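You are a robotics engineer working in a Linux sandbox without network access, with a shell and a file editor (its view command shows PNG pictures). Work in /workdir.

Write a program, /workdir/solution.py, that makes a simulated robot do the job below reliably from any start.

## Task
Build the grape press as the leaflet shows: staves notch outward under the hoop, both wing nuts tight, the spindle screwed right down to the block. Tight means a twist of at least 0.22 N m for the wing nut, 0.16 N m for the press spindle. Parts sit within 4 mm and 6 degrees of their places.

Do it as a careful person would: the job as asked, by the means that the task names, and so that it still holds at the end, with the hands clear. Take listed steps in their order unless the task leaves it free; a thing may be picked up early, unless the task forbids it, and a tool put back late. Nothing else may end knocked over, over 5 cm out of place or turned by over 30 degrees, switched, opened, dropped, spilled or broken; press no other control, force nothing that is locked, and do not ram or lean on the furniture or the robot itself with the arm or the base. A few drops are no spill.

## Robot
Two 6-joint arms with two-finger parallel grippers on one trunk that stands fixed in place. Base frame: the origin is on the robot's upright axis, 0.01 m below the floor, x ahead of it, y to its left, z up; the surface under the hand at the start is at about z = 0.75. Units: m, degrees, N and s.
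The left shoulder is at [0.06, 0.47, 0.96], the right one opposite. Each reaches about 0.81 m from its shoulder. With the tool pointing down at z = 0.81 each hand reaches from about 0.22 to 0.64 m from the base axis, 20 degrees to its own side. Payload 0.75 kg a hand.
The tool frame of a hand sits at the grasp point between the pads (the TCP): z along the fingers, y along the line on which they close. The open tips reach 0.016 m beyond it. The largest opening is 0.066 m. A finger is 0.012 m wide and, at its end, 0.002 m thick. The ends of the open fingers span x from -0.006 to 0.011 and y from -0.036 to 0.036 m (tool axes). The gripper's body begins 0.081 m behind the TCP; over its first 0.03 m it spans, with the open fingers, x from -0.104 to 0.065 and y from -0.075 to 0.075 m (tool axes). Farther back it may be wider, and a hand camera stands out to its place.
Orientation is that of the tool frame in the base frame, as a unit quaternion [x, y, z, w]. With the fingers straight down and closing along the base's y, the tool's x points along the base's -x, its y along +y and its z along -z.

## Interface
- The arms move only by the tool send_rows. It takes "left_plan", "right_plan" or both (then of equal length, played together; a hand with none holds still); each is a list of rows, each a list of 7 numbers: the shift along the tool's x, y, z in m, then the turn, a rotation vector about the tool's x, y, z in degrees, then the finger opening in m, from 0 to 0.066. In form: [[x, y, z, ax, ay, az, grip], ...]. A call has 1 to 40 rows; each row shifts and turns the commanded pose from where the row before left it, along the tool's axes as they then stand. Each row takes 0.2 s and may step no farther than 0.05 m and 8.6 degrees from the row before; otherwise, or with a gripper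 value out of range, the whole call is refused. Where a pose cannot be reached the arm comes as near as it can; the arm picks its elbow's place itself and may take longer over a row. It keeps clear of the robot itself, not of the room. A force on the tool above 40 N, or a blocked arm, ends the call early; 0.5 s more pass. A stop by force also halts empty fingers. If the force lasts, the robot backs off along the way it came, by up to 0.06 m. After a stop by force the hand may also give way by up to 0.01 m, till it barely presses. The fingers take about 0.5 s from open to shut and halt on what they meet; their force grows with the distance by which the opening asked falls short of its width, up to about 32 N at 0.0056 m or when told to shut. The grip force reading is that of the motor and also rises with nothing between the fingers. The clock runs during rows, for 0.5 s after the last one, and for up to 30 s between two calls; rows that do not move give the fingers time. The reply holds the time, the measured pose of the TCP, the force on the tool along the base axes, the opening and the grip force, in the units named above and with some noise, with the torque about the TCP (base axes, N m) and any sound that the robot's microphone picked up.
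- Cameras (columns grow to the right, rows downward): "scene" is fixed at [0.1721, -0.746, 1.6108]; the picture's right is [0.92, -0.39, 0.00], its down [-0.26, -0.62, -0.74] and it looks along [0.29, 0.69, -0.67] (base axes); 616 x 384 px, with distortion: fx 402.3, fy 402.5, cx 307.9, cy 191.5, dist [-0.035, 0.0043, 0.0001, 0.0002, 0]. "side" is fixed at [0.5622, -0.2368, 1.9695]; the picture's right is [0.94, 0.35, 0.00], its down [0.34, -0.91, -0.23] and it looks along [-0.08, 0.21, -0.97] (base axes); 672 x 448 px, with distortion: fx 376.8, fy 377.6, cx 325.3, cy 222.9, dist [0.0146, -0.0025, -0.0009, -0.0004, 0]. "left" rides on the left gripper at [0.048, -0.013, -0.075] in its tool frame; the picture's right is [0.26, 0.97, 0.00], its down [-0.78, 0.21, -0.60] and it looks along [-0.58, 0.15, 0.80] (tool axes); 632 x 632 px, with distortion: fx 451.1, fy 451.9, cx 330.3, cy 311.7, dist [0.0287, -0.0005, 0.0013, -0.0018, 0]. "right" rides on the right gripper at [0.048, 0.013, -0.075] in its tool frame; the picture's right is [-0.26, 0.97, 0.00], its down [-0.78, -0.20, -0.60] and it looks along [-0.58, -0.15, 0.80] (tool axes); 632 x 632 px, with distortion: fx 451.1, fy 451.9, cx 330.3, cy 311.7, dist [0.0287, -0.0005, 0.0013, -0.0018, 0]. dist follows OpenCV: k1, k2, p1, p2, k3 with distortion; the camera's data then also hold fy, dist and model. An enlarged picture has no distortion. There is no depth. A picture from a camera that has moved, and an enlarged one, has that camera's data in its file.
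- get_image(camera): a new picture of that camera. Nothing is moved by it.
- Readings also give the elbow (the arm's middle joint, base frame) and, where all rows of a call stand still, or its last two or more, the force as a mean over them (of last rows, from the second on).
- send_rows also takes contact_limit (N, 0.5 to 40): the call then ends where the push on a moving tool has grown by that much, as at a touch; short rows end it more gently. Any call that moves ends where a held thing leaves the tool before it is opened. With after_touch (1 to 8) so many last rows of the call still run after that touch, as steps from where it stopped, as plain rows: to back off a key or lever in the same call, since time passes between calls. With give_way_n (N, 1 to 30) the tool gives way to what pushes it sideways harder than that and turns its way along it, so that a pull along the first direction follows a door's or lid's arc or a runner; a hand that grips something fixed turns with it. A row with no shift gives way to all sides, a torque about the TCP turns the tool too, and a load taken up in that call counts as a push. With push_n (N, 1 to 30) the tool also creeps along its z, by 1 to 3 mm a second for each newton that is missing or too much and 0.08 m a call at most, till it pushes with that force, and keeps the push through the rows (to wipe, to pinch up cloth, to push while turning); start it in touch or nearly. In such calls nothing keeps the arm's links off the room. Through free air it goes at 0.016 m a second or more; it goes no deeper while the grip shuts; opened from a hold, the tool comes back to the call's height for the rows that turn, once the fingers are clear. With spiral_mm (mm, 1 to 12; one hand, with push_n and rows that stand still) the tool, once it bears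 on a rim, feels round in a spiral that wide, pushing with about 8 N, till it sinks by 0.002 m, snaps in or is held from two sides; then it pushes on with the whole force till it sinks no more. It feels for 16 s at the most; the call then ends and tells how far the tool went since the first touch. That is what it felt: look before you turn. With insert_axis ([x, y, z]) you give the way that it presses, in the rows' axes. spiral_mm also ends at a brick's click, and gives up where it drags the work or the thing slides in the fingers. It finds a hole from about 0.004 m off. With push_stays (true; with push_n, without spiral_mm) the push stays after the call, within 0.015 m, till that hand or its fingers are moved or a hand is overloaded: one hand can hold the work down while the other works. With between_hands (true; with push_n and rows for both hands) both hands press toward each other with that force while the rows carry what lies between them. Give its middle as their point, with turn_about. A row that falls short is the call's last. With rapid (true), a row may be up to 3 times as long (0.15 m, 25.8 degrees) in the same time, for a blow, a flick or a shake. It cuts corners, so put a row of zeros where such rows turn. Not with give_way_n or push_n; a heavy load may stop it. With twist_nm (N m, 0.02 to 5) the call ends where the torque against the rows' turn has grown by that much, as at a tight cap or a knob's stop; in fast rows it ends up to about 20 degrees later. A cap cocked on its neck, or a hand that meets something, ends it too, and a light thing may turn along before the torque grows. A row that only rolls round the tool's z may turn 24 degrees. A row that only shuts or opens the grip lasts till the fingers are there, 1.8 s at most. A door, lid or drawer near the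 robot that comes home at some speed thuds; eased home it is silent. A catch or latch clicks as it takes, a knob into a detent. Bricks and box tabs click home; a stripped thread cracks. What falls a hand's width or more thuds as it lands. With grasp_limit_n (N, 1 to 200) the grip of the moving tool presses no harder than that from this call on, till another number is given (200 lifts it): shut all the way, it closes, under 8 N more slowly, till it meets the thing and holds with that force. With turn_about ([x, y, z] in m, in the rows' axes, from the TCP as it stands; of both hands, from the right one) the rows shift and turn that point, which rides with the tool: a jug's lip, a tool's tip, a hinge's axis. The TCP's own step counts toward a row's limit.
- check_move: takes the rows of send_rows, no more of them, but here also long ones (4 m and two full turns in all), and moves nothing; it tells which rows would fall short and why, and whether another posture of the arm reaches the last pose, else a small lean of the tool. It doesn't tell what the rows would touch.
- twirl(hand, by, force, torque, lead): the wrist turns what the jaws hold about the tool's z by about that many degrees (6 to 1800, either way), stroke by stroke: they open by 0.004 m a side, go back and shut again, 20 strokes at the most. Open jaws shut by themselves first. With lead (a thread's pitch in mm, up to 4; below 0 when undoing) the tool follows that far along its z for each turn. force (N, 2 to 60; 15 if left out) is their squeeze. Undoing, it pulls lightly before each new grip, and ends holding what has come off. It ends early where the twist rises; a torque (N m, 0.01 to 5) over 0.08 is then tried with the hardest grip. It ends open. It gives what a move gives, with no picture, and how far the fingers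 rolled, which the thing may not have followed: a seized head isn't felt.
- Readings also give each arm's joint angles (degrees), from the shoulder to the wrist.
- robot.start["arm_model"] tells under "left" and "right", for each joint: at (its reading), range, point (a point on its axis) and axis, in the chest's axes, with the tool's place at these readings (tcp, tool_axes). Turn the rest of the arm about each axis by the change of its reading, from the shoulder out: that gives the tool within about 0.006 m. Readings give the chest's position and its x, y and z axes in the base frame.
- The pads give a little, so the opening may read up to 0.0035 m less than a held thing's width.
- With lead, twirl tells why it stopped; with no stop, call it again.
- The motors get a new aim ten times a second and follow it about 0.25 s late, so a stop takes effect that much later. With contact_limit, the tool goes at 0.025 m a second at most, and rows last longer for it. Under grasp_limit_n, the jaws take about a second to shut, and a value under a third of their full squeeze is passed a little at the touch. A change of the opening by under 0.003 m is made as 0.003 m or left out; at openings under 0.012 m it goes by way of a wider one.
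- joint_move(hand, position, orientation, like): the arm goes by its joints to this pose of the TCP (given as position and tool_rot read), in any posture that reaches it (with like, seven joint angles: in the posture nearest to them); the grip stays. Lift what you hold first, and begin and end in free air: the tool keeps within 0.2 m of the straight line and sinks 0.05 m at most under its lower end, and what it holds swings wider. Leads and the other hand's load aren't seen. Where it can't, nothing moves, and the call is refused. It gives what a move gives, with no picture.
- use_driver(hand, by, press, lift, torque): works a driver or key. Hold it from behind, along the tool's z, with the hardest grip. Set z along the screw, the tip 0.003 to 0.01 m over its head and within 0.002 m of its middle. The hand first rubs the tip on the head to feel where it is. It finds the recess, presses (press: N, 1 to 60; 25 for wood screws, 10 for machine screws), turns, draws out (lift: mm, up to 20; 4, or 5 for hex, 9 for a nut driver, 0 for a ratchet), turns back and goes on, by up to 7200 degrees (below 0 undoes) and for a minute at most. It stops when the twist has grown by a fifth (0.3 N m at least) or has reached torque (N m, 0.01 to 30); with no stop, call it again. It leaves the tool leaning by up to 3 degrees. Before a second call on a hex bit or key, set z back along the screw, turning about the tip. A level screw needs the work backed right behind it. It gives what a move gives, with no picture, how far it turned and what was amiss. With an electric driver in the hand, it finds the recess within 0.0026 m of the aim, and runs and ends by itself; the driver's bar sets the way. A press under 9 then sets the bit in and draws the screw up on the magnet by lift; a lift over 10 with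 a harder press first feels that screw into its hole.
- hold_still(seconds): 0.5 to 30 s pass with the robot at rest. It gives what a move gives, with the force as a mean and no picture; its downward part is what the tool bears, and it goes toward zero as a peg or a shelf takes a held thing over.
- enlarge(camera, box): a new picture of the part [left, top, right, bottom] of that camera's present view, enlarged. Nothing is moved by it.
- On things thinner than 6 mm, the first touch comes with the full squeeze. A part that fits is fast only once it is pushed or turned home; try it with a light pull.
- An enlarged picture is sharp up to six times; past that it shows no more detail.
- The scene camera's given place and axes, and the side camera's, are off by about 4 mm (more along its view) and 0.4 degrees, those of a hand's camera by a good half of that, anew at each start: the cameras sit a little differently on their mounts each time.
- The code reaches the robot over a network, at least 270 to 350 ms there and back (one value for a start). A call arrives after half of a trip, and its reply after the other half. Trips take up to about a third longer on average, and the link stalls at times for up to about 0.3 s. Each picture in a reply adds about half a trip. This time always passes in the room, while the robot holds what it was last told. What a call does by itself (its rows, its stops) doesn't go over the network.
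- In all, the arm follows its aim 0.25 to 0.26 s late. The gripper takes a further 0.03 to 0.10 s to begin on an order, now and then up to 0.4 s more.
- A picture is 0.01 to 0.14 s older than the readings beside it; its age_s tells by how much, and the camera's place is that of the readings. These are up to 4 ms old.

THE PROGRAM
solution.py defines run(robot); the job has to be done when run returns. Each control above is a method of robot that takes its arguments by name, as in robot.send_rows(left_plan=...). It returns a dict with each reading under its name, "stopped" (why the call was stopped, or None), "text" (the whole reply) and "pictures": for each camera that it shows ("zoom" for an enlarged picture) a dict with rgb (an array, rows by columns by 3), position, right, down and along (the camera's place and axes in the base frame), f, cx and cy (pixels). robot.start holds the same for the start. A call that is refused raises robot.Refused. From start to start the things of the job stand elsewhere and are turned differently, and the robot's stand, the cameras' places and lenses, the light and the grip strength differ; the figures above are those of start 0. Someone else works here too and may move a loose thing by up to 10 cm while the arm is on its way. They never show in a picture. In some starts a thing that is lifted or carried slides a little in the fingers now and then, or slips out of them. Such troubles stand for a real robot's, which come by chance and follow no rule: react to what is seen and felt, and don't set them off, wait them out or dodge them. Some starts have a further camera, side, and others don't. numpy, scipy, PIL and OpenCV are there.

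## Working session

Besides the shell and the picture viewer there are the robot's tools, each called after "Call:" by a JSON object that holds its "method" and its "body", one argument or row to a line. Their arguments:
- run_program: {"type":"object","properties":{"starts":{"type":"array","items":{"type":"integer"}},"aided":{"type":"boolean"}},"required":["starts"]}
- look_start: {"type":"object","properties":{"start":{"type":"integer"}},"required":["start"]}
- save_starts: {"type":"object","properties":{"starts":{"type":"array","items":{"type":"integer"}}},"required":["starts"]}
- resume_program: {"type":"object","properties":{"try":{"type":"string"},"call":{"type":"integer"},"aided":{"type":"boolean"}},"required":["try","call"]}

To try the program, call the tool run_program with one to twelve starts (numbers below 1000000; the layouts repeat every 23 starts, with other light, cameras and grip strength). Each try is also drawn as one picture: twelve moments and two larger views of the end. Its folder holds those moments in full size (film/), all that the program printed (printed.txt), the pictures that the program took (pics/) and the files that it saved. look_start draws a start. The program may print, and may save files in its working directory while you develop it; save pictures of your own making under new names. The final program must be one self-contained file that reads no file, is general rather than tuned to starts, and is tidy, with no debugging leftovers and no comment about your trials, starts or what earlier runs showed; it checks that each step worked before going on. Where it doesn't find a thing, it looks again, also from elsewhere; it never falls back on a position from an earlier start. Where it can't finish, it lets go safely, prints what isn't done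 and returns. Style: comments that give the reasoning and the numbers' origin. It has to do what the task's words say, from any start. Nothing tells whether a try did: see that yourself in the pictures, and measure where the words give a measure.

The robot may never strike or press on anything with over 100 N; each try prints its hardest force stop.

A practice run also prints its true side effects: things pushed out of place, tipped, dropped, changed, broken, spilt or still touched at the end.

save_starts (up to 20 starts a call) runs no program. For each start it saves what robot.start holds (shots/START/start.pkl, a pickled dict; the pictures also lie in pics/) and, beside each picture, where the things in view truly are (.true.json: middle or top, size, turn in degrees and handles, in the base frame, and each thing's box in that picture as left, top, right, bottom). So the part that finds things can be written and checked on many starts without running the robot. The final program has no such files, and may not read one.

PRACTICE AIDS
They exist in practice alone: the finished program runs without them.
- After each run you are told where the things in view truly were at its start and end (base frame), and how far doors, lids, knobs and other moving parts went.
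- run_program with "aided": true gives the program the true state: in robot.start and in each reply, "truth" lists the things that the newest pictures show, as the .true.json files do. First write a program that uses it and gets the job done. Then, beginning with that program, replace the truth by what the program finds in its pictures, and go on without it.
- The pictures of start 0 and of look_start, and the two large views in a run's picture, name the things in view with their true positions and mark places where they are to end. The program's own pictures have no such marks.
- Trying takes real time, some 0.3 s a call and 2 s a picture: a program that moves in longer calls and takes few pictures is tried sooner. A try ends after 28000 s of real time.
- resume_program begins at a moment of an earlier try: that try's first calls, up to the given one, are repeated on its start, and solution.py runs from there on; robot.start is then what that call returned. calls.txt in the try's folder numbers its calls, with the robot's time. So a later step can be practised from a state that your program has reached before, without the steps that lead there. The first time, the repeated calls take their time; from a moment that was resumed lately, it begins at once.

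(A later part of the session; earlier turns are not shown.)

```bash
cd /workdir; cat src/p2_vision.py
```

```text
# ---------------------------------------------------------------------------------------------
# Seeing. A "body" is a pair (mesh, pose).
# ---------------------------------------------------------------------------------------------

SQUARE = 130  # over a square of table this wide, a thing shows much the same outline
SLACKS = (2, 3, 4, 6, 9, 14, 20)  # pixels by which an outline may miss an edge in a coarse search


def hidden(points, bodies):
    """Which points lie behind a body; both are given in the camera's frame."""
    out = np.zeros(len(points), bool)
    rays = points / norm(points, axis=1, keepdims=True)
    for mesh, pose in bodies:
        middle = apply(pose, mesh.middle)
        near = np.flatnonzero(~out & (middle @ middle - (rays @ middle) ** 2 < mesh.radius ** 2))
        if len(near):
            quads, normals = mesh.quads @ pose[:3, :3].T + place_of(pose), mesh.normals @ pose[:3, :3].T
            plane = (normals * quads[:, 0]).sum(1)
            quads, normals, plane = (np.float32(a[plane < 0]) for a in (quads, normals, plane))
            some = np.float32(points[near])
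            behind = some @ normals.T < plane - 0.2
            for side in np.cross(quads, np.roll(quads, -1, 1)).transpose(1, 2, 0):
                behind &= some @ side <= 0
            out[near] = behind.any(1)
    return out


class View:
    """A picture without distortion, and the pose of its camera."""

    def __init__(self, picture):
        self.rgb, self.f = np.ascontiguousarray(picture['rgb'], np.uint8), picture['f']
        self.centre = np.array([picture['cx'], picture['cy']])
        self.size = np.array(self.rgb.shape[1::-1])
        self.free = np.full(self.rgb.shape[:2], 255, np.uint8)  # 0 where the robot is in the way
        if picture.get('dist') is not None:
            lens, ideal = (np.array([[self.f, 0, self.centre[0]], [0, fy, self.centre[1]], [0, 0, 1]])
                           for fy in (picture.get('fy', self.f), self.f))
            self.rgb, self.free = (cv2.undistort(image, lens, np.array(picture['dist'], float), None, ideal)
                                   for image in (self.rgb, self.free))
        self.free = cv2.erode(self.free // 255, np.ones((11, 11)), borderValue=0)
        self.pose = shift(1000 * np.array(picture['position']))
        axes = np.c_[picture['right'], picture['down'], picture['along']]
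        self.pose[:3, :3] = Rotation.from_matrix(axes).as_matrix()
        # The logarithm makes edges independent of the light; the 60 keeps dark grain out.
        self.image = np.log(cv2.GaussianBlur(np.float32(self.rgb), (0, 0), 0.8) + 60)
        self.blockers = [(STAND.mesh, np.eye(4))]  # bodies of the robot
        self.open, self.edges, self.tint, self.maps = self.free, None, None, {}  # for searching

    def pixels(self, seen):
        """Pixels of points in the camera's frame."""
        return seen[..., :2] / np.maximum(seen[..., 2:], 1) * self.f + self.centre

    def project(self, points):
        return self.pixels(apply(inv(self.pose), points))

    def shows(self, pixels):
        column, row = np.clip(pixels, 0, self.size - 1).astype(int).T
        return self.free[row, column] > 0

    def blot(self, points, margin):
        """Ignore what lies behind a convex piece of the robot."""
        hull = cv2.convexHull(np.int32(np.clip(self.project(points), -20000, 20000)))
        cv2.fillConvexPoly(self.free, hull, 0)
        cv2.polylines(self.free, [hull], True, 0, 2 * margin)

    def outline(self, bodies, others=(), spacing=6, whole=False):
        """Points on the bodies' visible edges, so many pixels apart, and the edges' normals in the picture.

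        whole: also those behind the robot or beyond the picture's border.
        """
        to_camera = inv(self.pose)
        seen = [(mesh, to_camera @ pose) for mesh, pose in [*bodies, *others, *([] if whole else self.blockers)]]
        ends = []
        for mesh, pose in seen[:len(bodies)]:
            eye = place_of(inv(pose)) - mesh.edges[:, :1]
            first, second = ((eye * mesh.edges[:, 2:]).sum(2) > 0).T
            ends.append(mesh.edges[(first != second) | (mesh.sharp & first), :2] @ pose[:3, :3].T + place_of(pose))
        ends = np.concatenate(ends)
        ends = ends[ends[..., 2].max(1) > 25]
        for near, far in (ends[:, 0], ends[:, 1]), (ends[:, 1], ends[:, 0]):  # cut 20 mm before the lens
            cut = near[:, 2] < 20
            near[cut] += (far - near)[cut] * (20 - near[cut, 2:]) / (far - near)[cut, 2:]
        along = self.pixels(ends[:, 1]) - self.pixels(ends[:, 0])
        length = norm(along, axis=1) + 1e-9
        marks = np.arange(spacing / 2, length.sum() - 1e-6, spacing)
        edge = np.searchsorted(np.cumsum(length), marks)
        back = (np.cumsum(length)[edge] - marks) / length[edge]
        share = np.c_[back, 1 - back] / ends[edge, :, 2]  # even steps in the picture, not in space
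        points = (ends[edge] * share[..., None]).sum(1) / share.sum(1, keepdims=True)
        normals = (along / length[:, None])[edge, ::-1] * [1, -1]
        keep = np.flatnonzero(self.shows(self.pixels(points)) | whole)
        keep = keep[~hidden(points[keep], seen)]
        return apply(self.pose, points[keep]), normals[keep]

    def slopes(self, points, normals, frame):
        """Pixels that outline points go along their normals for each mm or degree of a twist in a frame."""
        seen = apply(inv(self.pose), points)
        slope = np.c_[normals, -(normals * seen[:, :2]).sum(1) / seen[:, 2]] * self.f / seen[:, 2:]
        slope = slope @ self.pose[:3, :3].T @ frame[:3, :3]
        return np.c_[slope, np.radians(np.cross(apply(inv(frame), points), slope))]

    def match(self, points, normals, reach):
        """How far along its normal each outline point has an edge, and how clear that is (0 to 1)."""
        steps = np.arange(-reach - 2, reach + 3)
        line = self.project(points)[:, None] + normals[:, None] * steps[:, None]
        beside = normals[:, None, ::-1] * [2, -2]
        profile = sum(cv2.remap(self.image, np.float32(line + k * beside), None, cv2.INTER_LINEAR,
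                                borderMode=cv2.BORDER_REPLICATE) for k in (-1, 0, 1)) / 3
        change = norm(profile[:, 2:] - profile[:, :-2], axis=2)
        before, here, after, steps = change[:, :-2], change[:, 1:-1], change[:, 2:], steps[2:-2]
        peak = (here > before) & (here >= after) & self.shows(line[:, 2:-2]).T
        best = (peak * here / (here + 0.08) * np.exp(-0.5 * (steps / (0.6 * reach)) ** 2)).argmax(1)
        before, here, after, peak = (a[np.arange(len(best)), best] for a in (before, here, after, peak))
        between = np.clip(0.5 * (before - after) / np.minimum(before - 2 * here + after, -1e-9), -0.5, 0.5)
        return steps[best] + between, peak * here ** 2 / (here ** 2 + 0.06 ** 2)

    def prepare(self, bodies, tint, table):
        """For a search: rule out what these bodies and the robot cover, and map a tint against some table points."""
        self.open, self.maps = self.free.copy(), {}
        for mesh, pose in [*bodies, *self.blockers]:
            for quad in apply(inv(self.pose) @ pose, mesh.quads):
                if quad[:, 2].min() > 20:
                    cv2.fillConvexPoly(self.open, np.int32(self.pixels(quad)), 0)
        self.open = cv2.erode(self.open, np.ones((9, 9)))
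        colours = np.log(cv2.GaussianBlur(np.float32(self.rgb), (0, 0), 1.5) + 10).reshape(-1, 3)
        bare = self.spots(table, np.eye(4)[None])[0]
        bare = bare[self.open.take(bare) > 0]
        colours -= np.median(colours[bare] if len(bare) else colours, 0)
        self.tint = np.uint8(100 * np.clip(2 * colours @ np.float32(tint) - 0.5, 0, 1)) * self.open.ravel()

    def tinted(self, points, moves):
        """For each move of some points, the share that is in the open, and the share that has the tint."""
        spots = self.spots(points, moves)
        return self.open.take(spots).mean(1), self.tint.take(spots).mean(1) / 100

    def edge_maps(self, slack):
        """For eight directions: how clear an edge lies within so many pixels (0 to 100; 25 if unseen)."""
        if self.edges is None:
            dx, dy = (cv2.Sobel(self.image, cv2.CV_32F, *order, scale=0.25) for order in ((1, 0), (0, 1)))
            xx, xy, yy = (cv2.GaussianBlur(a @ np.ones(3, np.float32), (0, 0), 1)
                          for a in (dx * dx, dx * dy, dy * dy))
            even, odd = np.array([xx - yy, 2 * xy]) / (xx + yy + 0.05 ** 2)
            self.edges = [np.uint8(100 * np.maximum(even * np.cos(a) + odd * np.sin(a), 0) ** 2)
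                          for a in np.arange(8, dtype=np.float32) * np.pi / 4]
        if slack not in self.maps:
            disc = cv2.getStructuringElement(cv2.MORPH_ELLIPSE, (2 * slack + 1,) * 2)
            self.maps[slack] = np.where(self.open, [cv2.dilate(m * self.open, disc) for m in self.edges], 25)
        return self.maps[slack]

    def spots(self, points, moves):
        """For each move (row) and point (column), the number of its pixel."""
        seen = np.float32((inv(self.pose) @ moves)[:, :3]).transpose(1, 0, 2) @ np.float32(
            np.c_[points, np.ones(len(points))].T)
        scale = np.float32(self.f) / np.maximum(seen[2], 1)
        column, row = (np.int32(np.clip(seen[k] * scale + np.float32(self.centre[k] + 0.5), 0, int(self.size[k]) - 1))
                       for k in (0, 1))
        return row * int(self.size[0]) + column

    def score(self, points, normals, moves, slack):
        """For each move of an outline, the sum of the edge maps under it."""
        layer = np.int32(np.round(heading(normals) / 22.5) % 8 * self.size.prod())
        return self.edge_maps(slack).take(self.spots(points, moves) + layer).sum(1)


# move: takes the bodies to where they are seen. sureness: the inverse covariance of that move,
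# as a twist in the frame. support: the share of the outline on edges. count: its points in view.
Fit = namedtuple('Fit', 'move sureness support count')


def merit(fit):
    """Chance alone gives a support of about 0.15."""
    return (fit.support - 0.15) * np.sqrt(fit.count)


def refine(views, bodies, frame, doubt, others=(), move=np.eye(4), reaches=(6, 4, 3, 2, 2)):
    """Lay the bodies' outline on the nearest edges. doubt: how far they may be off, as a twist in the frame."""
    prior = np.diag(1 / np.square(doubt, dtype=float))
    for reach in reaches:
        found = []
        for view in views:
            points, normals = view.outline([(mesh, move @ pose) for mesh, pose in bodies], others, 5)
            if len(points):
                found.append((view.slopes(points, normals, frame), *view.match(points, normals, reach)))
        if not found:
            return Fit(move, np.zeros((6, 6)), 0, 0)
        slopes, offsets, clear = map(np.concatenate, zip(*found))
        so_far, step = untwist(inv(frame) @ move @ frame), np.zeros(6)
        for _ in range(6):
            miss = offsets - slopes @ step
            weighted = slopes.T * clear / (1 + (4 * miss / reach) ** 2)
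            step = np.linalg.solve(weighted @ slopes + prior, weighted @ offsets - prior @ so_far)
        move = frame @ twist(step) @ inv(frame) @ move
    return Fit(move, weighted @ slopes, np.mean(clear * (abs(miss) < 1)), len(miss))


def locate(views, bodies, frame, span, doubt, others=(), tries=3):
    """Search a grid of twists, span to either side, for the bodies, and refine the best few."""
    sparse = [view.outline(bodies, others, 5) for view in views]
    every = sum(len(points) for points, _ in sparse) // 200 + 1
    sparse = [(view, points[::every], normals[::every])
              for view, (points, normals) in zip(views, sparse) if len(points)]
    if not sparse:
        return Fit(np.eye(4), np.zeros((6, 6)), 0, 0)
    pace = np.sqrt(np.mean(np.concatenate([view.slopes(*outline, frame) for view, *outline in sparse]) ** 2, 0))
    for slack in SLACKS:
        halves = np.int32(np.multiply(span, pace) / (1.5 * slack) + 0.5)
        if np.prod(2 * halves + 1.0) < 20000:
            break
    cells = np.indices(2 * halves + 1).reshape(6, -1).T - halves
    moves = frame @ twist(cells / (halves + 0.5) * span) @ inv(frame)
    score = sum(view.score(*outline, moves, slack) for view, *outline in sparse)
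    fits = []
    while len(fits) < tries and (score.any() or not fits):
        best = score.argmax()
        score[abs(cells - cells[best]).max(1) <= 1] = 0
        fits.append(refine(views, bodies, frame, doubt, others, moves[best], (2 * slack + 2, slack + 3, 4, 3)))
    best = max(fits, key=merit)
    return refine(views, bodies, frame, doubt, others, best.move, (3, 2, 2))


def likeliest(views, kind, guesses, span, doubt, others=(), tries=3):
    """Locate a thing round each of some poses. Gives the pose and the fit of the best."""
    fits = [locate(views, [(kind.mesh, guess)], guess, span, doubt, others, tries) for guess in guesses]
    best = np.argmax([merit(fit) for fit in fits])
    return fits[best].move @ guesses[best], fits[best]


def hunches(views, kind, rests, centres):
    """Poses in which a thing may rest on the squares of table round some centres, the likeliest first."""
    found = []
    for centre, rest in itertools.product(centres, rests):
        size = norm(apply(rest, kind.mesh.corners)[:, :2], axis=1).max()
        n = int(SQUARE / (3.5 + size / 25))
        moves = shift(np.c_[(np.indices((n, n)).reshape(2, -1).T + 0.5 - n / 2) * SQUARE / n, np.zeros(n * n)])
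        probes = centre + place_of(moves[::7]) + apply(rest, kind.mesh.middle)
        scales = {view: view.f / norm(centre - place_of(view.pose)) for view in views}  # pixels to the mm
        seeing = [view for view in views if scales[view] > 0.5 and view.shows(view.project(probes)).any()]
        period = kind.period if lean(rest) < 10 else 360
        for angle in np.linspace(0, period, int(np.radians(period) * size * n / SQUARE / 1.6) + 1, endpoint=False):
            pose = shift(centre) @ yaw(angle) @ rest
            sights, tinted = sum((view.tinted(apply(pose, kind.few_dots), moves) for view in seeing),
                                 np.zeros((2, n * n)))
            likeness = tinted / (sights + 0.5)
            likely = np.flatnonzero(likeness > 0.25)
            if len(likely):
                score = np.zeros(n * n)
                for view in seeing:
                    outline = view.outline([(kind.mesh, pose)], (), scales[view] * kind.mesh.radius / 8, whole=True)
                    slack = min(SLACKS, key=lambda slack: abs(slack - 0.7 * scales[view] * SQUARE / n))
                    # Wood grain alone gives a mean of up to about 25.
                    score[likely] += np.maximum(view.score(*outline, moves[likely], slack) / len(outline[0]) - 25, 0)
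                score *= likeness ** 2 / np.sqrt(sights + 1)
                peaks = (score == cv2.dilate(score.reshape(n, n), np.ones((7, 7))).ravel()) & (score > 0.5)
                found += [(score[k], moves[k] @ pose) for k in np.flatnonzero(peaks)]
    taken = np.zeros((0, 4))
    for _, pose in sorted(found, key=lambda pair: -pair[0]):
        new = np.r_[apply(pose, kind.mesh.middle), heading(pose[:3, 0] + pose[:3, 2])]
        if not ((norm((taken - new)[:, :3], axis=1) < 15) & (abs(wrap(taken[:, 3] - new[3], 180)) < 35)).any():
            taken = np.vstack([taken, new])
            yield pose


def clearest(views, kind, pose, others):
    """The few views that show most of a thing."""
    worth = {}
    for view in views:
        to_camera = inv(view.pose)
        dots = apply(to_camera @ pose, kind.few_dots)
        shown = dots[view.shows(view.pixels(dots))]
        clear = ~hidden(shown, [(mesh, to_camera @ place) for mesh, place in [*others, *view.blockers]])
        worth[view] = (clear.sum() / len(dots)) ** 2 * view.f / norm(dots[0])
    return [view for view in sorted(views, key=worth.get)[-6:] if worth[view] > 0.2]


def recognise(views, kind, pose, span, others, loose=1):
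    """Fit a thing that rests near a pose, trying each way round that looks alike. Gives its pose and the fit.

    loose: how much less sure than on the bare table its height and lean are.
    """
    frame = shift(apply(pose, kind.mesh.middle))
    doubt = [span / 2, span / 2, 0.7 * loose, 0.3 * loose, 0.3 * loose, span]
    spin = min(np.degrees(span / kind.mesh.radius) + 4, 25)
    # The way it is thought to lie has a small start. It stands on its head only where something props it.
    odds = np.where(lean(pose @ kind.twins) < 135, 1, 0.85 * (loose > 1))
    odds[0] = 1.05
    fits = [(odd, twin, locate(views, [(kind.mesh, twin)], frame, [span, span, 0, 0, 0, spin], doubt, others))
            for odd, twin in zip(odds, pose @ kind.twins) if odd]
    _, twin, fit = max(fits, key=lambda found: found[0] * merit(found[2]))
    return fit.move @ twin, fit
```

```bash
cd /workdir; cat src/p5_find.py
```

```text
# ---------------------------------------------------------------------------------------------
# Finding the press, calibrating the arms on it, and finding the parts
# ---------------------------------------------------------------------------------------------

SEEN, FAINT, PLAIN = 0.33, 0.42, 0.58  # supports: of a thing where it is expected, and of one found anew
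# Pictures of these places, with y counted from the press, cover what the arms can reach of the table.
PATCHES = [(x, side * y, 0) for side in (-1, 1) for x, y in ((300, 160), (500, 210), (700, 210),
                                                             (700, 450), (500, 450), (300, 450))]


def level(pose, height):
    return shift([*place_of(pose)[:2], height]) @ yaw(heading(pose[:3, 0]))


class Lookout:
    """Builds the scene from pictures and keeps it up to date."""

    def __init__(self, robot):
        self.robot = robot
        self.arms = [Arm(robot, name) for name in ('left', 'right')]
        self.fixed = [name for name in ('side', 'scene') if name in robot.start['pictures']]
        self.fixes = {name: np.eye(4) for name in self.fixed}  # from a fixed camera's given pose to its true one
        self.scene = None

    def go(self, arm, tool, opening=None):
        """Take an arm to a tool pose, with the other one out of the way."""
        self.park(*(other for other in self.arms if other is not arm))
        self.drive(arm, tool, opening)

    def drive(self, arm, tool, opening=None):
        for _ in range(4):  # near a straight elbow, the joints' friction alone can stop a call
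            if arm.travel(self.scene.route(arm, tool), opening):
                return
        raise Trouble(f'the {arm.name} arm keeps being stopped ({arm.stopped})')

    def park(self, *arms):
        for arm in arms:
            if abs(arm.joints - PARKED).max() > 8:
                self.drive(arm, arm.frames(PARKED)[5])
                arm.jump(PARKED)

    def fixed_view(self, camera, picture):
        view = View(picture)
        view.pose = self.fixes[camera] @ view.pose
        view.blockers += self.arms[0].bodies() + self.arms[1].bodies()
        return view

    def picture(self, camera):
        return self.fixed_view(camera, self.robot.get_image(camera=camera)['pictures'][camera])

    def enlarged(self, cameras, points, width):
        """Fixed cameras' pictures of patches so wide round those of some points that they have in view."""
        views = []
        for camera, point in itertools.product(cameras, points):
            whole = self.fixed_view(camera, self.robot.start['pictures'][camera])
            centre = whole.project(point)
            if (abs(centre - whole.size / 2) < whole.size / 2).all():
                share = np.clip(width * whole.f / norm(point - place_of(whole.pose)) / whole.size.min(), 1 / 6, 1)
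                half = share * whole.size / 2
                centre = np.clip(centre, half, whole.size - half)
                reply = self.robot.enlarge(camera=camera, box=np.int32(np.r_[centre - half, centre + half]).tolist())
                views.append(self.fixed_view(camera, reply['pictures']['zoom']))
        return views

    def find_base(self):
        """Find the press base with the fixed cameras. Failing that, a hand's camera tells them where to look."""
        for arm in self.arms:
            arm.travel(sweep([arm.joints, PARKED], arm))
            arm.jump(PARKED)
        # It stands before the robot, on a table at about 0.75 m, spout towards it.
        guesses = shift([(540, y, 745) for y in (0, -200, 200, -400, 400)])
        self.scene = Scene(self.arms, Thing(BASE, guesses[0]))
        hand_views = (self.survey([point], 0, ()) for point in place_of(guesses))
        for views in itertools.chain([list(map(self.picture, self.fixed))], hand_views):
            pose, _ = likeliest(views, BASE, guesses, [200, 110, 0, 0, 0, 25], [200, 200, 8, 1, 1, 25], tries=6)
            self.park(*self.arms)
            pose, fit = likeliest(self.enlarged(self.fixed, [apply(pose, 80 * Z)], 420), BASE, [level(pose, 745)],
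                                  [60, 60, 0, 0, 0, 8], [60, 60, 8, 0.2, 0.2, 8], tries=6)
            if fit.support > FAINT:
                break
        else:
            raise Trouble('not found: press base')
        self.scene = Scene(self.arms, Thing(BASE, level(pose, np.clip(pose[2, 3], 720, 770))))
        self.middle = self.scene.base.pose @ shift(80 * Z)
        for camera in self.fixed:
            fit = locate(self.enlarged([camera], [place_of(self.middle)], 330), [self.scene.base.body], self.middle,
                         [20, 20, 0, 0, 0, 3], [15, 15, 15, 0.6, 0.6, 2])
            self.fixes[camera] = inv(fit.move)

    def calibrate(self, arm):
        """Look at the press base from postures as unlike each other as can be had high above the table."""
        base = self.scene.base
        point = apply(base.pose, TRAY_TOP * Z)
        nearest = max(270, norm(point - arm.shoulder) - 480)
        away, way, tilt, roll = (a.ravel() for a in np.meshgrid(
            nearest + np.array([0, 80, 160]), heading(point - arm.shoulder) + np.arange(-50, 51, 25),
            [15, 25, 40, 55], [0, -70, 70, 150]))
        tools = gazing(arm, point, away, way, tilt)
        sight = point - place_of(tools @ arm.mount)
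        tools = turn(sight * (roll / away)[:, None], point) @ tools
        joints = arm.solve(tools)
        dots = apply(inv(base.pose) @ tools, arm.hand(WIDE_OPEN))
        # 50 mm over the studs and short of the leaflet: the uncalibrated hand may be 25 mm off.
        joints = joints[(strain(joints) < 1) & (dots[..., 2].min(1) > STUD_TOP + 50) & (dots[..., 0].max(1) < 90)]
        chosen = [joints[abs(joints[:, [3, 5]]).sum(1).argmin()]]
        while len(chosen) < 9:
            unlike = norm((joints[:, None] - chosen) * [3, 2, 1.5, 1, 1.5, 0.6], axis=2).min(1)
            chosen.append(joints[unlike.argmax()])
        views = []
        while chosen:
            joints = chosen.pop(abs(np.array(chosen) - arm.joints).max(1).argmin())
            self.go(arm, arm.frames(joints)[5], WIDE_OPEN if len(chosen) % 2 else 50)
            views.append(arm.look())
            span = np.array([0, 0, 25, 10, 10, 9]) * (1 if len(arm.sightings) < 4 else 0.4)
            fit = locate(views[-1:], [base.body], views[-1].pose, span, [30, 30, 30, 9, 9, 9], tries=5)
            fit = refine(views[-1:], [base.body], self.middle, [50] * 6, move=fit.move, reaches=(2,))
            if fit.support > 0.45:
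                arm.sight(views[-1], fit, self.middle)
                arm.calibrate()
        if len(arm.sightings) < 5 or np.median(arm.calibrate()) > 4:
            raise Trouble(f'the {arm.name} arm could not be calibrated on the press base')
        return views

    def overlook(self, arm, point, aside):
        """A hand's picture of the table round a point, from above all that stands on it and so far to the left."""
        way = heading(point - arm.shoulder)
        away, ways, tilt = (a.ravel() for a in np.meshgrid(
            [400, 460, 520, 600], way + np.arange(-160, 161, 20), np.arange(-50, 51, 5)))
        tools = gazing(arm, point, away, ways, tilt)
        joints, wanted = arm.solve(tools), point + apply(yaw(way), [-200, aside, 400])
        cost = strain(joints) + (norm(place_of(tools @ arm.mount) - wanted, axis=1) / 80) ** 2
        cost += abs(joints - arm.joints).max(1) / 60
        low = apply(tools, arm.hand(WIDE_OPEN))[..., 2].min(1) < self.scene.table + LEAFLET_HIGH + AMPLE
        self.go(arm, tools[np.where(low, np.inf, cost).argmin()], WIDE_OPEN)
        return arm.look()

    def survey(self, points, aside, cameras):
        """Pictures of points on the table from fixed cameras and from the nearer hand."""
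        self.park(*self.arms)
        return self.enlarged(cameras, points, 380) + [
            self.overlook(self.arms[int(point[1] < 0)], point, aside * (-1) ** k) for k, point in enumerate(points)]

    def set_true(self, views):
        """Correct the poses of cameras on the things that are known already."""
        for view in views:
            fit = refine([view], self.scene.bodies(), self.middle, [2, 2, 2, 0.3, 0.3, 0.3], reaches=(6, 4, 3))
            if fit.support > FAINT and fit.count > 60:
                view.pose = inv(fit.move) @ view.pose

    def find_leaflet(self, views):
        base = self.scene.base
        guesses = base.pose @ shift([(x, y, 0) for x in (150, 230) for y in range(-160, 161, 80)])  # behind the press
        pose, fit = likeliest(views, LEAFLET, guesses, [40, 40, 0, 0, 0, 10], [50, 50, 1, 0.1, 0.1, 10], [base.body], 2)
        if fit.support > SEEN:
            self.scene.things.append(Thing(LEAFLET, pose))

    def find(self, kind, rests, views, centres, needed, loose=1):
        """Add the missing things of a kind to the scene, as far as the views give them the support needed."""
        scene, bare = self.scene, (centres[:, None] + apply(yaw(np.arange(0, 360, 20)), 50 * X)).reshape(-1, 3)
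        while missing := scene.missing(kind):
            # The rack stays in, since staves are seen against it.
            known = [thing.body for thing in scene.things if (kind, thing.kind) != (STAVE, RACK)]
            for view in views:
                view.prepare(known, kind.tint, bare)
            seen = [recognise(clearest(views, kind, pose, scene.bodies()), kind, pose, 7, scene.bodies(), loose)
                    for pose in itertools.islice(hunches(views, kind, rests, centres), 10 + 2 * missing)]
            for pose, fit in sorted(seen, key=lambda pair: -pair[1].support):
                # Only the best of a round may be faint: the rest is clearer once that is accounted for.
                clear = fit.count > 60 and fit.support > (needed if scene.missing(kind) == missing else PLAIN)
                gaps = room(apply(pose, np.vstack([kind.dots, kind.mesh.middle]))[:, None], scene.things).min(0)
                if scene.missing(kind) and clear and gaps.min() > -5 and gaps[-1] > 2:
                    scene.things.append(Thing(kind, pose))
            if scene.missing(kind) == missing:
                break

    def vanished(self, views, *left_out):
        """The loose things that the views should show, but don't."""
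        for thing in self.scene.others(*left_out):
            if thing.kind.pinches and thing.seat is None:
                fits = [refine([view], [thing.body], shift(thing.middle), [3, 3, 2, 1, 1, 3], self.scene.bodies(thing))
                        for view in clearest(views, thing.kind, thing.pose, self.scene.bodies(thing))]
                supports = [fit.support for fit in fits if fit.count > 40]
                if supports and max(supports) < 0.27:
                    yield thing

    def search(self, views, centres, fallen):
        """Search squares of the table for all that the scene lacks; True once nothing is missing.

        fallen: things may also lie on their sides, lean on another or lie on the rack or the press's board.
        """
        scene = self.scene
        for thing in list(self.vanished(views)):
            scene.things.remove(thing)
        if scene.missing(LEAFLET):
            self.find_leaflet(views)
        for needed in (PLAIN, FAINT):
            self.set_true(views)
            for kind in STOCK:
                self.find(kind, kind.rests[:1 if kind is STAVE and not fallen else None], views, centres, needed)
        for kind in STOCK if fallen else ():
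            self.find(kind, [above(rest, height) for rest in kind.rests for height in (4, 16, 28)],
                      views, centres, FAINT, 20)
        return not any(scene.missing(kind) for kind in (LEAFLET, *STOCK))

    def take_stock(self, fallen=False):
        """Search the whole table, from other sides each time, till everything is found."""
        scene, views = self.scene, []
        origin = np.array([0, scene.base.pose[1, 3], scene.table])
        squares = origin + [(x, y, 0) for x in range(260, 830, SQUARE) for y in range(-585, 600, SQUARE)]
        for aside in (80, -160, 240):
            views += self.survey(origin + PATCHES, aside, () if views else self.fixed)
            if self.search(views, squares, fallen):
                return
            fallen = True
        raise Trouble('not found: ' + ', '.join(kind.name for kind in (LEAFLET, *STOCK) if scene.missing(kind)))

    def find_askew(self, kind, poses, views):
        """Look for a thing at the press that stands as in one of the poses, or jammed askew there."""
        scene, spin = self.scene, kind.period / 2 if kind in (NUT, SPINDLE) else 8
        for span in [3, 3, 3, 2, 2, spin], [14, 14, 12, 18, 18, spin]:
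            found = [(locate(clearest(views, kind, pose, scene.bodies()), [(kind.mesh, pose)],
                             shift(apply(pose, kind.mesh.middle)), span, span, scene.bodies(), tries=12), pose)
                     for pose in poses]
            fit, pose = max(found, key=lambda pair: merit(pair[0]))
            thing = Thing(kind, fit.move @ pose)
            twin = any(other.kind is kind and norm(other.middle - thing.middle) < 10 for other in scene.things)
            if fit.support > FAINT and fit.count > 60 and not twin:
                scene.things.append(thing)
                return True
        return False

    def find_again(self, thing, seats):
        """Find a lost thing: in the seat it was lost at, round about, or anywhere on the table."""
        scene = self.scene
        scene.things.remove(thing)
        near, at_press = np.r_[thing.middle[:2], scene.table], scene.at_press(thing)
        views = self.survey(near + 100 * at_press * Z + np.outer([-40, 0, 40], X), 160, self.fixed)
        if at_press:
            self.set_true(views)
            nearest = sorted(seats, key=lambda seat: norm(place_of(seat) - place_of(thing.pose)))[:1]
            if self.find_askew(thing.kind, nearest + [thing.pose], views):
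                return
        if not self.search(views, near + [(x, y, 0) for x in (-SQUARE, 0, SQUARE) for y in (-SQUARE, 0, SQUARE)], True):
            self.take_stock(fallen=True)
```

```bash
cd /workdir; cat src/p6_job.py src/p8_run.py
```

```text
# ---------------------------------------------------------------------------------------------
# Taking and placing
# ---------------------------------------------------------------------------------------------

def misfit(kind, pose, seat):
    """How far a pose is from a seat: sideways, upward, in lean and in turn."""
    off = inv(seat) @ pose
    return np.array([norm((place_of(pose) - place_of(seat))[:2]), pose[2, 3] - seat[2, 3], lean(off),
                     abs(wrap(heading(off[:3, 0]), kind.period)) if kind.period else 0])


class Handler(Lookout):
    """Takes parts and puts them down."""

    def close_views(self, arm, thing):
        """The hand's picture and, for a thing at the press, the fixed cameras', all set true on the press base."""
        views, base = [arm.look()], self.scene.base
        if self.scene.at_press(thing):
            views += self.enlarged(self.fixed, [thing.middle], 2.4 * thing.kind.mesh.radius + 40)
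            for view in views:
                fit = refine([view], [base.body], self.middle, [1, 1, 1, 0.2, 0.2, 0.2],
                             self.scene.bodies(base, thing) + [thing.body])
                if fit.support > 0.45 and fit.count > 60:
                    if view is views[0]:
                        arm.sight(view, fit, self.middle)
                        arm.calibrate()
                    view.pose = inv(fit.move) @ view.pose
        return views

    def inspect(self, arm, thing, near):
        """Look at a thing from close by and correct its pose; also see that its neighbours are still there."""
        # Which way round a fallen thing lies shows only from some sides.
        views, wanted = [], 1 if len(thing.rests) == 1 else 3
        for tool in itertools.islice(self.scene.viewpoints(arm, thing.body, near), wanted + 1):
            self.go(arm, tool, WIDE_OPEN)
            views = (views + [arm.look()])[-wanted:]
            pose, fit = recognise(views, thing.kind, thing.pose, 12, self.scene.bodies(thing), thing.loose)
            if len(views) == wanted and fit.support > FAINT and fit.count > 25:
                thing.pose = pose
                for other in self.vanished(views + self.enlarged(self.fixed, [thing.middle], 380), thing):
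                    raise Lost(other)
                return
        raise Lost(thing)

    def check_place(self, views, thing, span, loose):
        """Correct the pose of a thing that is at most a few mm off."""
        fit = locate(views, [thing.body], shift(thing.middle), [span, span, 0, 0, 0, span],
                     [span / 2, span / 2, 0.7 * loose, 0.3 * loose, 0.3 * loose, span / 2], self.scene.bodies(thing))
        if fit.support < SEEN or fit.count < 25:
            raise Lost(thing)
        thing.pose = fit.move @ thing.pose

    def check_hold(self, arm):
        """See how a thing sits in the fingers now."""
        thing = arm.held
        thing.pose = arm.tool @ arm.in_hand
        views, others = self.close_views(arm, thing), self.scene.bodies()
        # It can slide between the pads and swing about the closing line; the rest is nearly fixed.
        frame, freedom = arm.tool @ shift(TIP), np.array([1, 0.4, 1, 0.7, 2, 0.7])
        fit = locate(views, [thing.body], frame, np.zeros(6), freedom, others)
        for span in [8, 0, 8, 4, 20, 4], [15, 0, 15, 12, 50, 8]:
            wide = locate(views, [thing.body], frame, span, 5 * freedom, others)
            fit = wide if wide.support > fit.support + 0.08 and merit(wide) > merit(fit) else fit
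            if fit.support > FAINT:
                break
        thing.pose = fit.move @ thing.pose
        arm.in_hand = inv(arm.tool) @ thing.pose

    def take(self, thing, carry):
        """Pinch a thing and lift it a little."""
        arm, swivel = carry.arm, inv(thing.pose) @ carry.start
        grasp = swivel @ carry.grasp
        self.go(arm, raised(arm, thing.pose @ grasp, TIP, 32), straddle(thing, carry))
        for height, span, within in (27, 6, (2, 3, 2)), (0, 3, (2, 3, 2)), (0, 0, (1, 1, 1.5)):
            if arm.settle(raised(arm, thing.pose @ grasp, TIP, height), within=within) > 6:
                arm.balks.append(arm.solve(thing.pose @ grasp))
                raise Lost(thing)  # something is in the way that the scene doesn't have there
            if span:
                self.check_place([arm.look()], thing, span, thing.loose)
        arm.grip(0)
        arm.held, arm.in_hand = thing, inv(arm.tool) @ thing.pose @ swivel
        if slide := self.scene.way_in(arm):
            arm.travel(slide)
        arm.travel(way_up(arm, arm.tool, place_of(arm.in_hand))[1:4])
        self.check_hold(arm)

    def hover(self, arm, seat, height):
        """Take the held thing from afar to some height over a seat, and see how it is held there."""
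        self.go(arm, raised(arm, seat @ inv(arm.in_hand), place_of(arm.in_hand), height + 10))
        self.bring(arm, seat, height, (2, 3, 2))
        self.check_hold(arm)

    def bring(self, arm, seat, height, within):
        """Take the held thing the last bit to some height over a seat; gives how far off it stays."""
        foot = place_of(arm.in_hand)
        return arm.settle(raised(arm, seat @ inv(arm.in_hand), foot, height), foot, within)

    def lower(self, arm, pose, beyond):
        """Take the held thing down to a pose and let the shoulder sink on by so much; gives how far it went on.

        Were the other joints to go on too, they would shove a thing that is held up sideways.
        """
        path = arm.line(arm.tool, pose @ inv(arm.in_hand), 1.5)
        sink = np.degrees(beyond / norm((place_of(pose) - arm.shoulder)[:2]))
        arm.follow(np.concatenate([path, path[-1] + np.outer([0.5, 1], [0, sink, 0, 0, 0, 0])]))
        return pose[2, 3] - (arm.tool @ arm.in_hand)[2, 3]

    def put(self, arm, seat, depth):
        """Lower the held thing into a seat whose last so many mm are a close fit. False if it won't go in.

        The arm lands within about 1 mm of its aim, which is more than some seats leave, so the thing
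        pecks lightly at places round the aim till it sinks in.
        """
        thing = arm.held
        heights = np.arange(depth + 14, depth + 110, 8)
        gaps = room(apply(shift(np.outer(heights, Z)) @ seat, thing.kind.dots), self.scene.others()).min(0)
        clear = heights[(gaps > 9).argmax()]  # from there down it may pass close by other things
        self.hover(arm, seat, clear)
        if clear > heights[0]:
            self.bring(arm, seat, clear - 3, (1.5, 3, 1.5))
            self.bring(arm, seat, heights[0] + 2, (2, 3, 2))
            self.check_hold(arm)
        self.bring(arm, seat, heights[0], (1.2, 2, 1.5))
        for attempt in range(14):
            aim = shift(apply(yaw(137.5 * attempt), 0.5 * np.sqrt(max(attempt - 2, 0)) * X)) @ seat
            if self.bring(arm, aim, depth + 2, (0.6, 1.2, 0.8)) > 6 and attempt > 1:
                break  # something is in the way
            if not depth or self.lower(arm, above(aim, depth - 1), 6) > 2.5:
                for beyond in (5, 14, 25):  # what rubs gets a firmer push, of up to 8 N
                    if self.lower(arm, seat, beyond) > -1.8:
                        break
                self.check_hold(arm)
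                if (misfit(thing.kind, thing.pose, seat) < [3, 2.5, 5, 5]).all():
                    return True
            self.bring(arm, seat, depth + 5, (2, 3, 2))
            self.check_hold(arm)
        arm.balks.append(arm.solve(seat @ inv(arm.in_hand)))
        return False

    def release(self, arm, thing, most=STRADDLE):
        """Take the push off, open by as much as the neighbours allow, and rise."""
        arm.held = None
        arm.follow([arm.joints])
        openings = np.minimum(arm.gap + 1.5 + np.arange(LET_GO, most + 1, 2), WIDE_OPEN)  # the pads give by 1.5 mm
        hands = np.array([apply(arm.tool, arm.hand(opening)) for opening in openings])
        gaps = room(hands, self.scene.others(thing)).min(0)
        arm.grip(openings[np.cumprod(gaps > min(gaps[0], 7) - 0.5).sum() - 1])
        arm.travel(way_up(arm, arm.tool)[1:4])

    def set_down(self, arm, spot):
        """Leave the held thing on the table."""
        thing = arm.held
        self.hover(arm, spot, 16)
        self.bring(arm, spot, 5, (3, 2, 1))
        self.lower(arm, spot, 6)
        self.check_hold(arm)
        self.release(arm, thing)
        thing.pose = shift((place_of(thing.pose) - place_of(spot)) * [1, 1, 0]) @ spot

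    def put_aside(self, thing):
        """Take a thing, held or not, to the handiest free spot."""
        scene = self.scene
        carry = scene.plan(thing, scene.spots(thing)) or scene.plan(thing, scene.spots(thing, anyhow=True))
        if not carry:
            raise Trouble(f'no hand can carry the {thing.kind.name} from where it is')
        if not carry.arm.held:
            self.inspect(carry.arm, thing, carry.arm.solve(carry.start @ carry.grasp))
            self.take(thing, carry)
        self.set_down(carry.arm, carry.target)

    def make_way(self, thing):
        """No hand can get at a thing: move its nearest neighbour off."""
        apart = {other: norm(other.middle - thing.middle) - other.kind.mesh.radius
                 for other in self.scene.others(thing) if other.kind.pinches and other.seat is None}
        if min(apart.values(), default=np.inf) > 90:
            raise Trouble(f'no hand can bring the {thing.kind.name} to its place')
        self.put_aside(min(apart, key=apart.get))

    def next_carry(self, things, goals, goal_costs):
        """Of some things the one that is cheapest to bring to a goal, and its next carry if there is any."""
        chosen, best, limit = things[0], None, np.inf
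        for regrasps, thing in itertools.product(range(3), things):
            if regrasps * REGRASP_COST < limit and (carry := self.scene.plan(thing, goals, goal_costs, limit, regrasps)):
                chosen, best, limit = thing, carry, carry.cost
        return chosen, best

    def fetch(self, kind, goals, goal_costs):
        """Get a loose thing of a kind into a hand, held so that it can go to one of the goals. Gives that carry."""
        for _ in range(7):
            things = self.scene.unseated(kind)
            things = list(filter(self.scene.at_press, things)) or things  # one that sits badly is in the others' way
            thing, carry = self.next_carry(things, goals, goal_costs)
            if carry:
                self.inspect(carry.arm, thing, carry.arm.solve(carry.start @ carry.grasp))
                _, carry = self.next_carry([thing], goals, goal_costs)
            if not carry:
                self.make_way(thing)
                continue
            self.take(thing, carry)
            _, carry = self.next_carry([thing], goals, goal_costs)
            if not carry:
                self.put_aside(thing)
            elif carry.final:
                return carry
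            else:
                self.set_down(carry.arm, carry.target)
        raise Trouble(f'no grasp brings the {kind.name} to its place')

    def leave(self, arm):
        """Let go of a thing in its seat, and see how it sits then."""
        thing = arm.held
        self.release(arm, thing)
        pose, fit = recognise(self.close_views(arm, thing), thing.kind, thing.pose, 4, self.scene.bodies(thing), 5)
        if fit.support < SEEN:
            raise Lost(thing)
        thing.pose = pose


# ---------------------------------------------------------------------------------------------
# The job
# ---------------------------------------------------------------------------------------------

def sits(thing, seat):
    """The task allows 4 mm and 6 degrees. The staves leave the plate less; threads may be part way down."""
    aside, up, leaning, turned = misfit(thing.kind, thing.pose, seat)
    return (aside < (1.7 if thing.kind is PLATE else 3.3) and -(16 if thing.kind in THREADS else 3.3) < up < 3.3
            and max(leaning, turned) < 5.2)


class Builder(Turner):
    """Goes through the leaflet's steps."""

    def install(self, kind, seats, depth, seat_costs=0):
        """Get a thing of a kind into one of the seats, which are so deep, whatever gets moved or slips."""
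        for _ in range(12):
            try:
                for thing, seat in itertools.product(self.scene.unseated(kind), seats):
                    if sits(thing, seat):
                        if kind in THREADS:
                            thing.pose = level(seat, thing.pose[2, 3])
                            self.screw_down(thing)
                        thing.seat = seat
                        return
                carry = self.fetch(kind, seats, seat_costs)
                arm = carry.arm
                thing = arm.held
                if not (self.start_nut(arm, carry.target) if kind is NUT else self.put(arm, carry.target, depth)):
                    self.put_aside(thing)
                elif kind in THREADS:  # it is looked at before each stroke
                    self.release(arm, thing)
                else:
                    self.leave(arm)
            except Lost as lost:
                self.find_again(lost.thing, seats if lost.thing.kind is kind else [])
        raise Trouble(f'the {kind.name} does not go into its place')

    def upright(self, place, step):
        """Upright poses at a place in the press, so many degrees apart."""
        return self.scene.base.pose @ shift(place) @ yaw(np.arange(0, 360, step))

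    def over(self, kind, height):
        """The place in the press at some height over the middle of the part of a kind, as that really sits."""
        pose = next(thing.pose for thing in self.scene.things if thing.kind is kind)
        return [*place_of(inv(self.scene.base.pose) @ pose)[:2], height]

    def look_around(self):
        self.find_base()
        for arm in self.arms:
            self.calibrate(arm)
        self.take_stock()

    def lay_plate(self):
        self.install(PLATE, self.upright(TRAY_TOP * Z, 15), 0)

    def stand_staves(self):
        pockets = self.upright(POCKET_FLOOR * Z, 45) @ shift(STAVE_RADIUS * X)
        rest = self.scene.pocket_costs(pockets)
        while True:
            seats = [thing.seat for thing in self.scene.things if thing.kind is STAVE and thing.seat is not None]
            filled = sum(1 << k for k, pocket in enumerate(pockets) if any(np.allclose(pocket, seat) for seat in seats))
            if filled == 255:
                return
            costs = np.array([np.inf if filled >> k & 1 else rest[filled | 1 << k] for k in range(8)])
            self.install(STAVE, pockets, TRAY_TOP - POCKET_FLOOR, costs - costs.min())

    def slip_on_hoop(self):
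        self.install(HOOP, self.upright((POCKET_FLOOR + STAVE_STEP) * Z, 180), STAVE_HIGH - STAVE_STEP)

    def stand_block(self):
        # Its hollow foot goes over the plate's peg.
        self.install(BLOCK, self.upright(self.over(PLATE, TRAY_TOP + PLATE_THICK), 15), PLATE_HIGH - PLATE_THICK)

    def lay_beam(self):
        self.install(BEAM, self.upright(COLLAR_TOP * Z, 180), STUD_TOP - COLLAR_TOP)

    def screw_on_nuts(self):
        for side in (-1, 1):
            self.install(NUT, self.upright([0, side * POST_Y, STUD_TOP - NUT_LEAD_IN], 10), NUT_LEAD_IN)

    def screw_in_spindle(self):
        start = self.over(BEAM, COLLAR_TOP + BOSS_TOP - SPINDLE_LEAD_IN)
        self.install(SPINDLE, self.upright(start, 10), SPINDLE_LEAD_IN)

    def clear_hands(self):
        for arm in self.arms:
            if arm.held:
                self.put_aside(arm.held)
            self.park(arm)


def run(robot):
    builder = Builder(robot)
    steps = [('finding the parts', builder.look_around), ('the plate', builder.lay_plate),
             ('the staves', builder.stand_staves), ('the hoop', builder.slip_on_hoop),
             ('the block', builder.stand_block), ('the beam', builder.lay_beam),
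             ('the wing nuts', builder.screw_on_nuts), ('the spindle', builder.screw_in_spindle)]
    for number, (_, step) in enumerate(steps):
        try:
            step()
        except (Trouble, robot.Refused) as trouble:
            print(f'Stopped: {trouble}. Not done: {", ".join(name for name, _ in steps[number:])}.')
            break
    else:
        print('The press is built.')
    try:
        builder.clear_hands()
    except (Trouble, robot.Refused) as trouble:
        print(f'The hands are not clear: {trouble}.')
```

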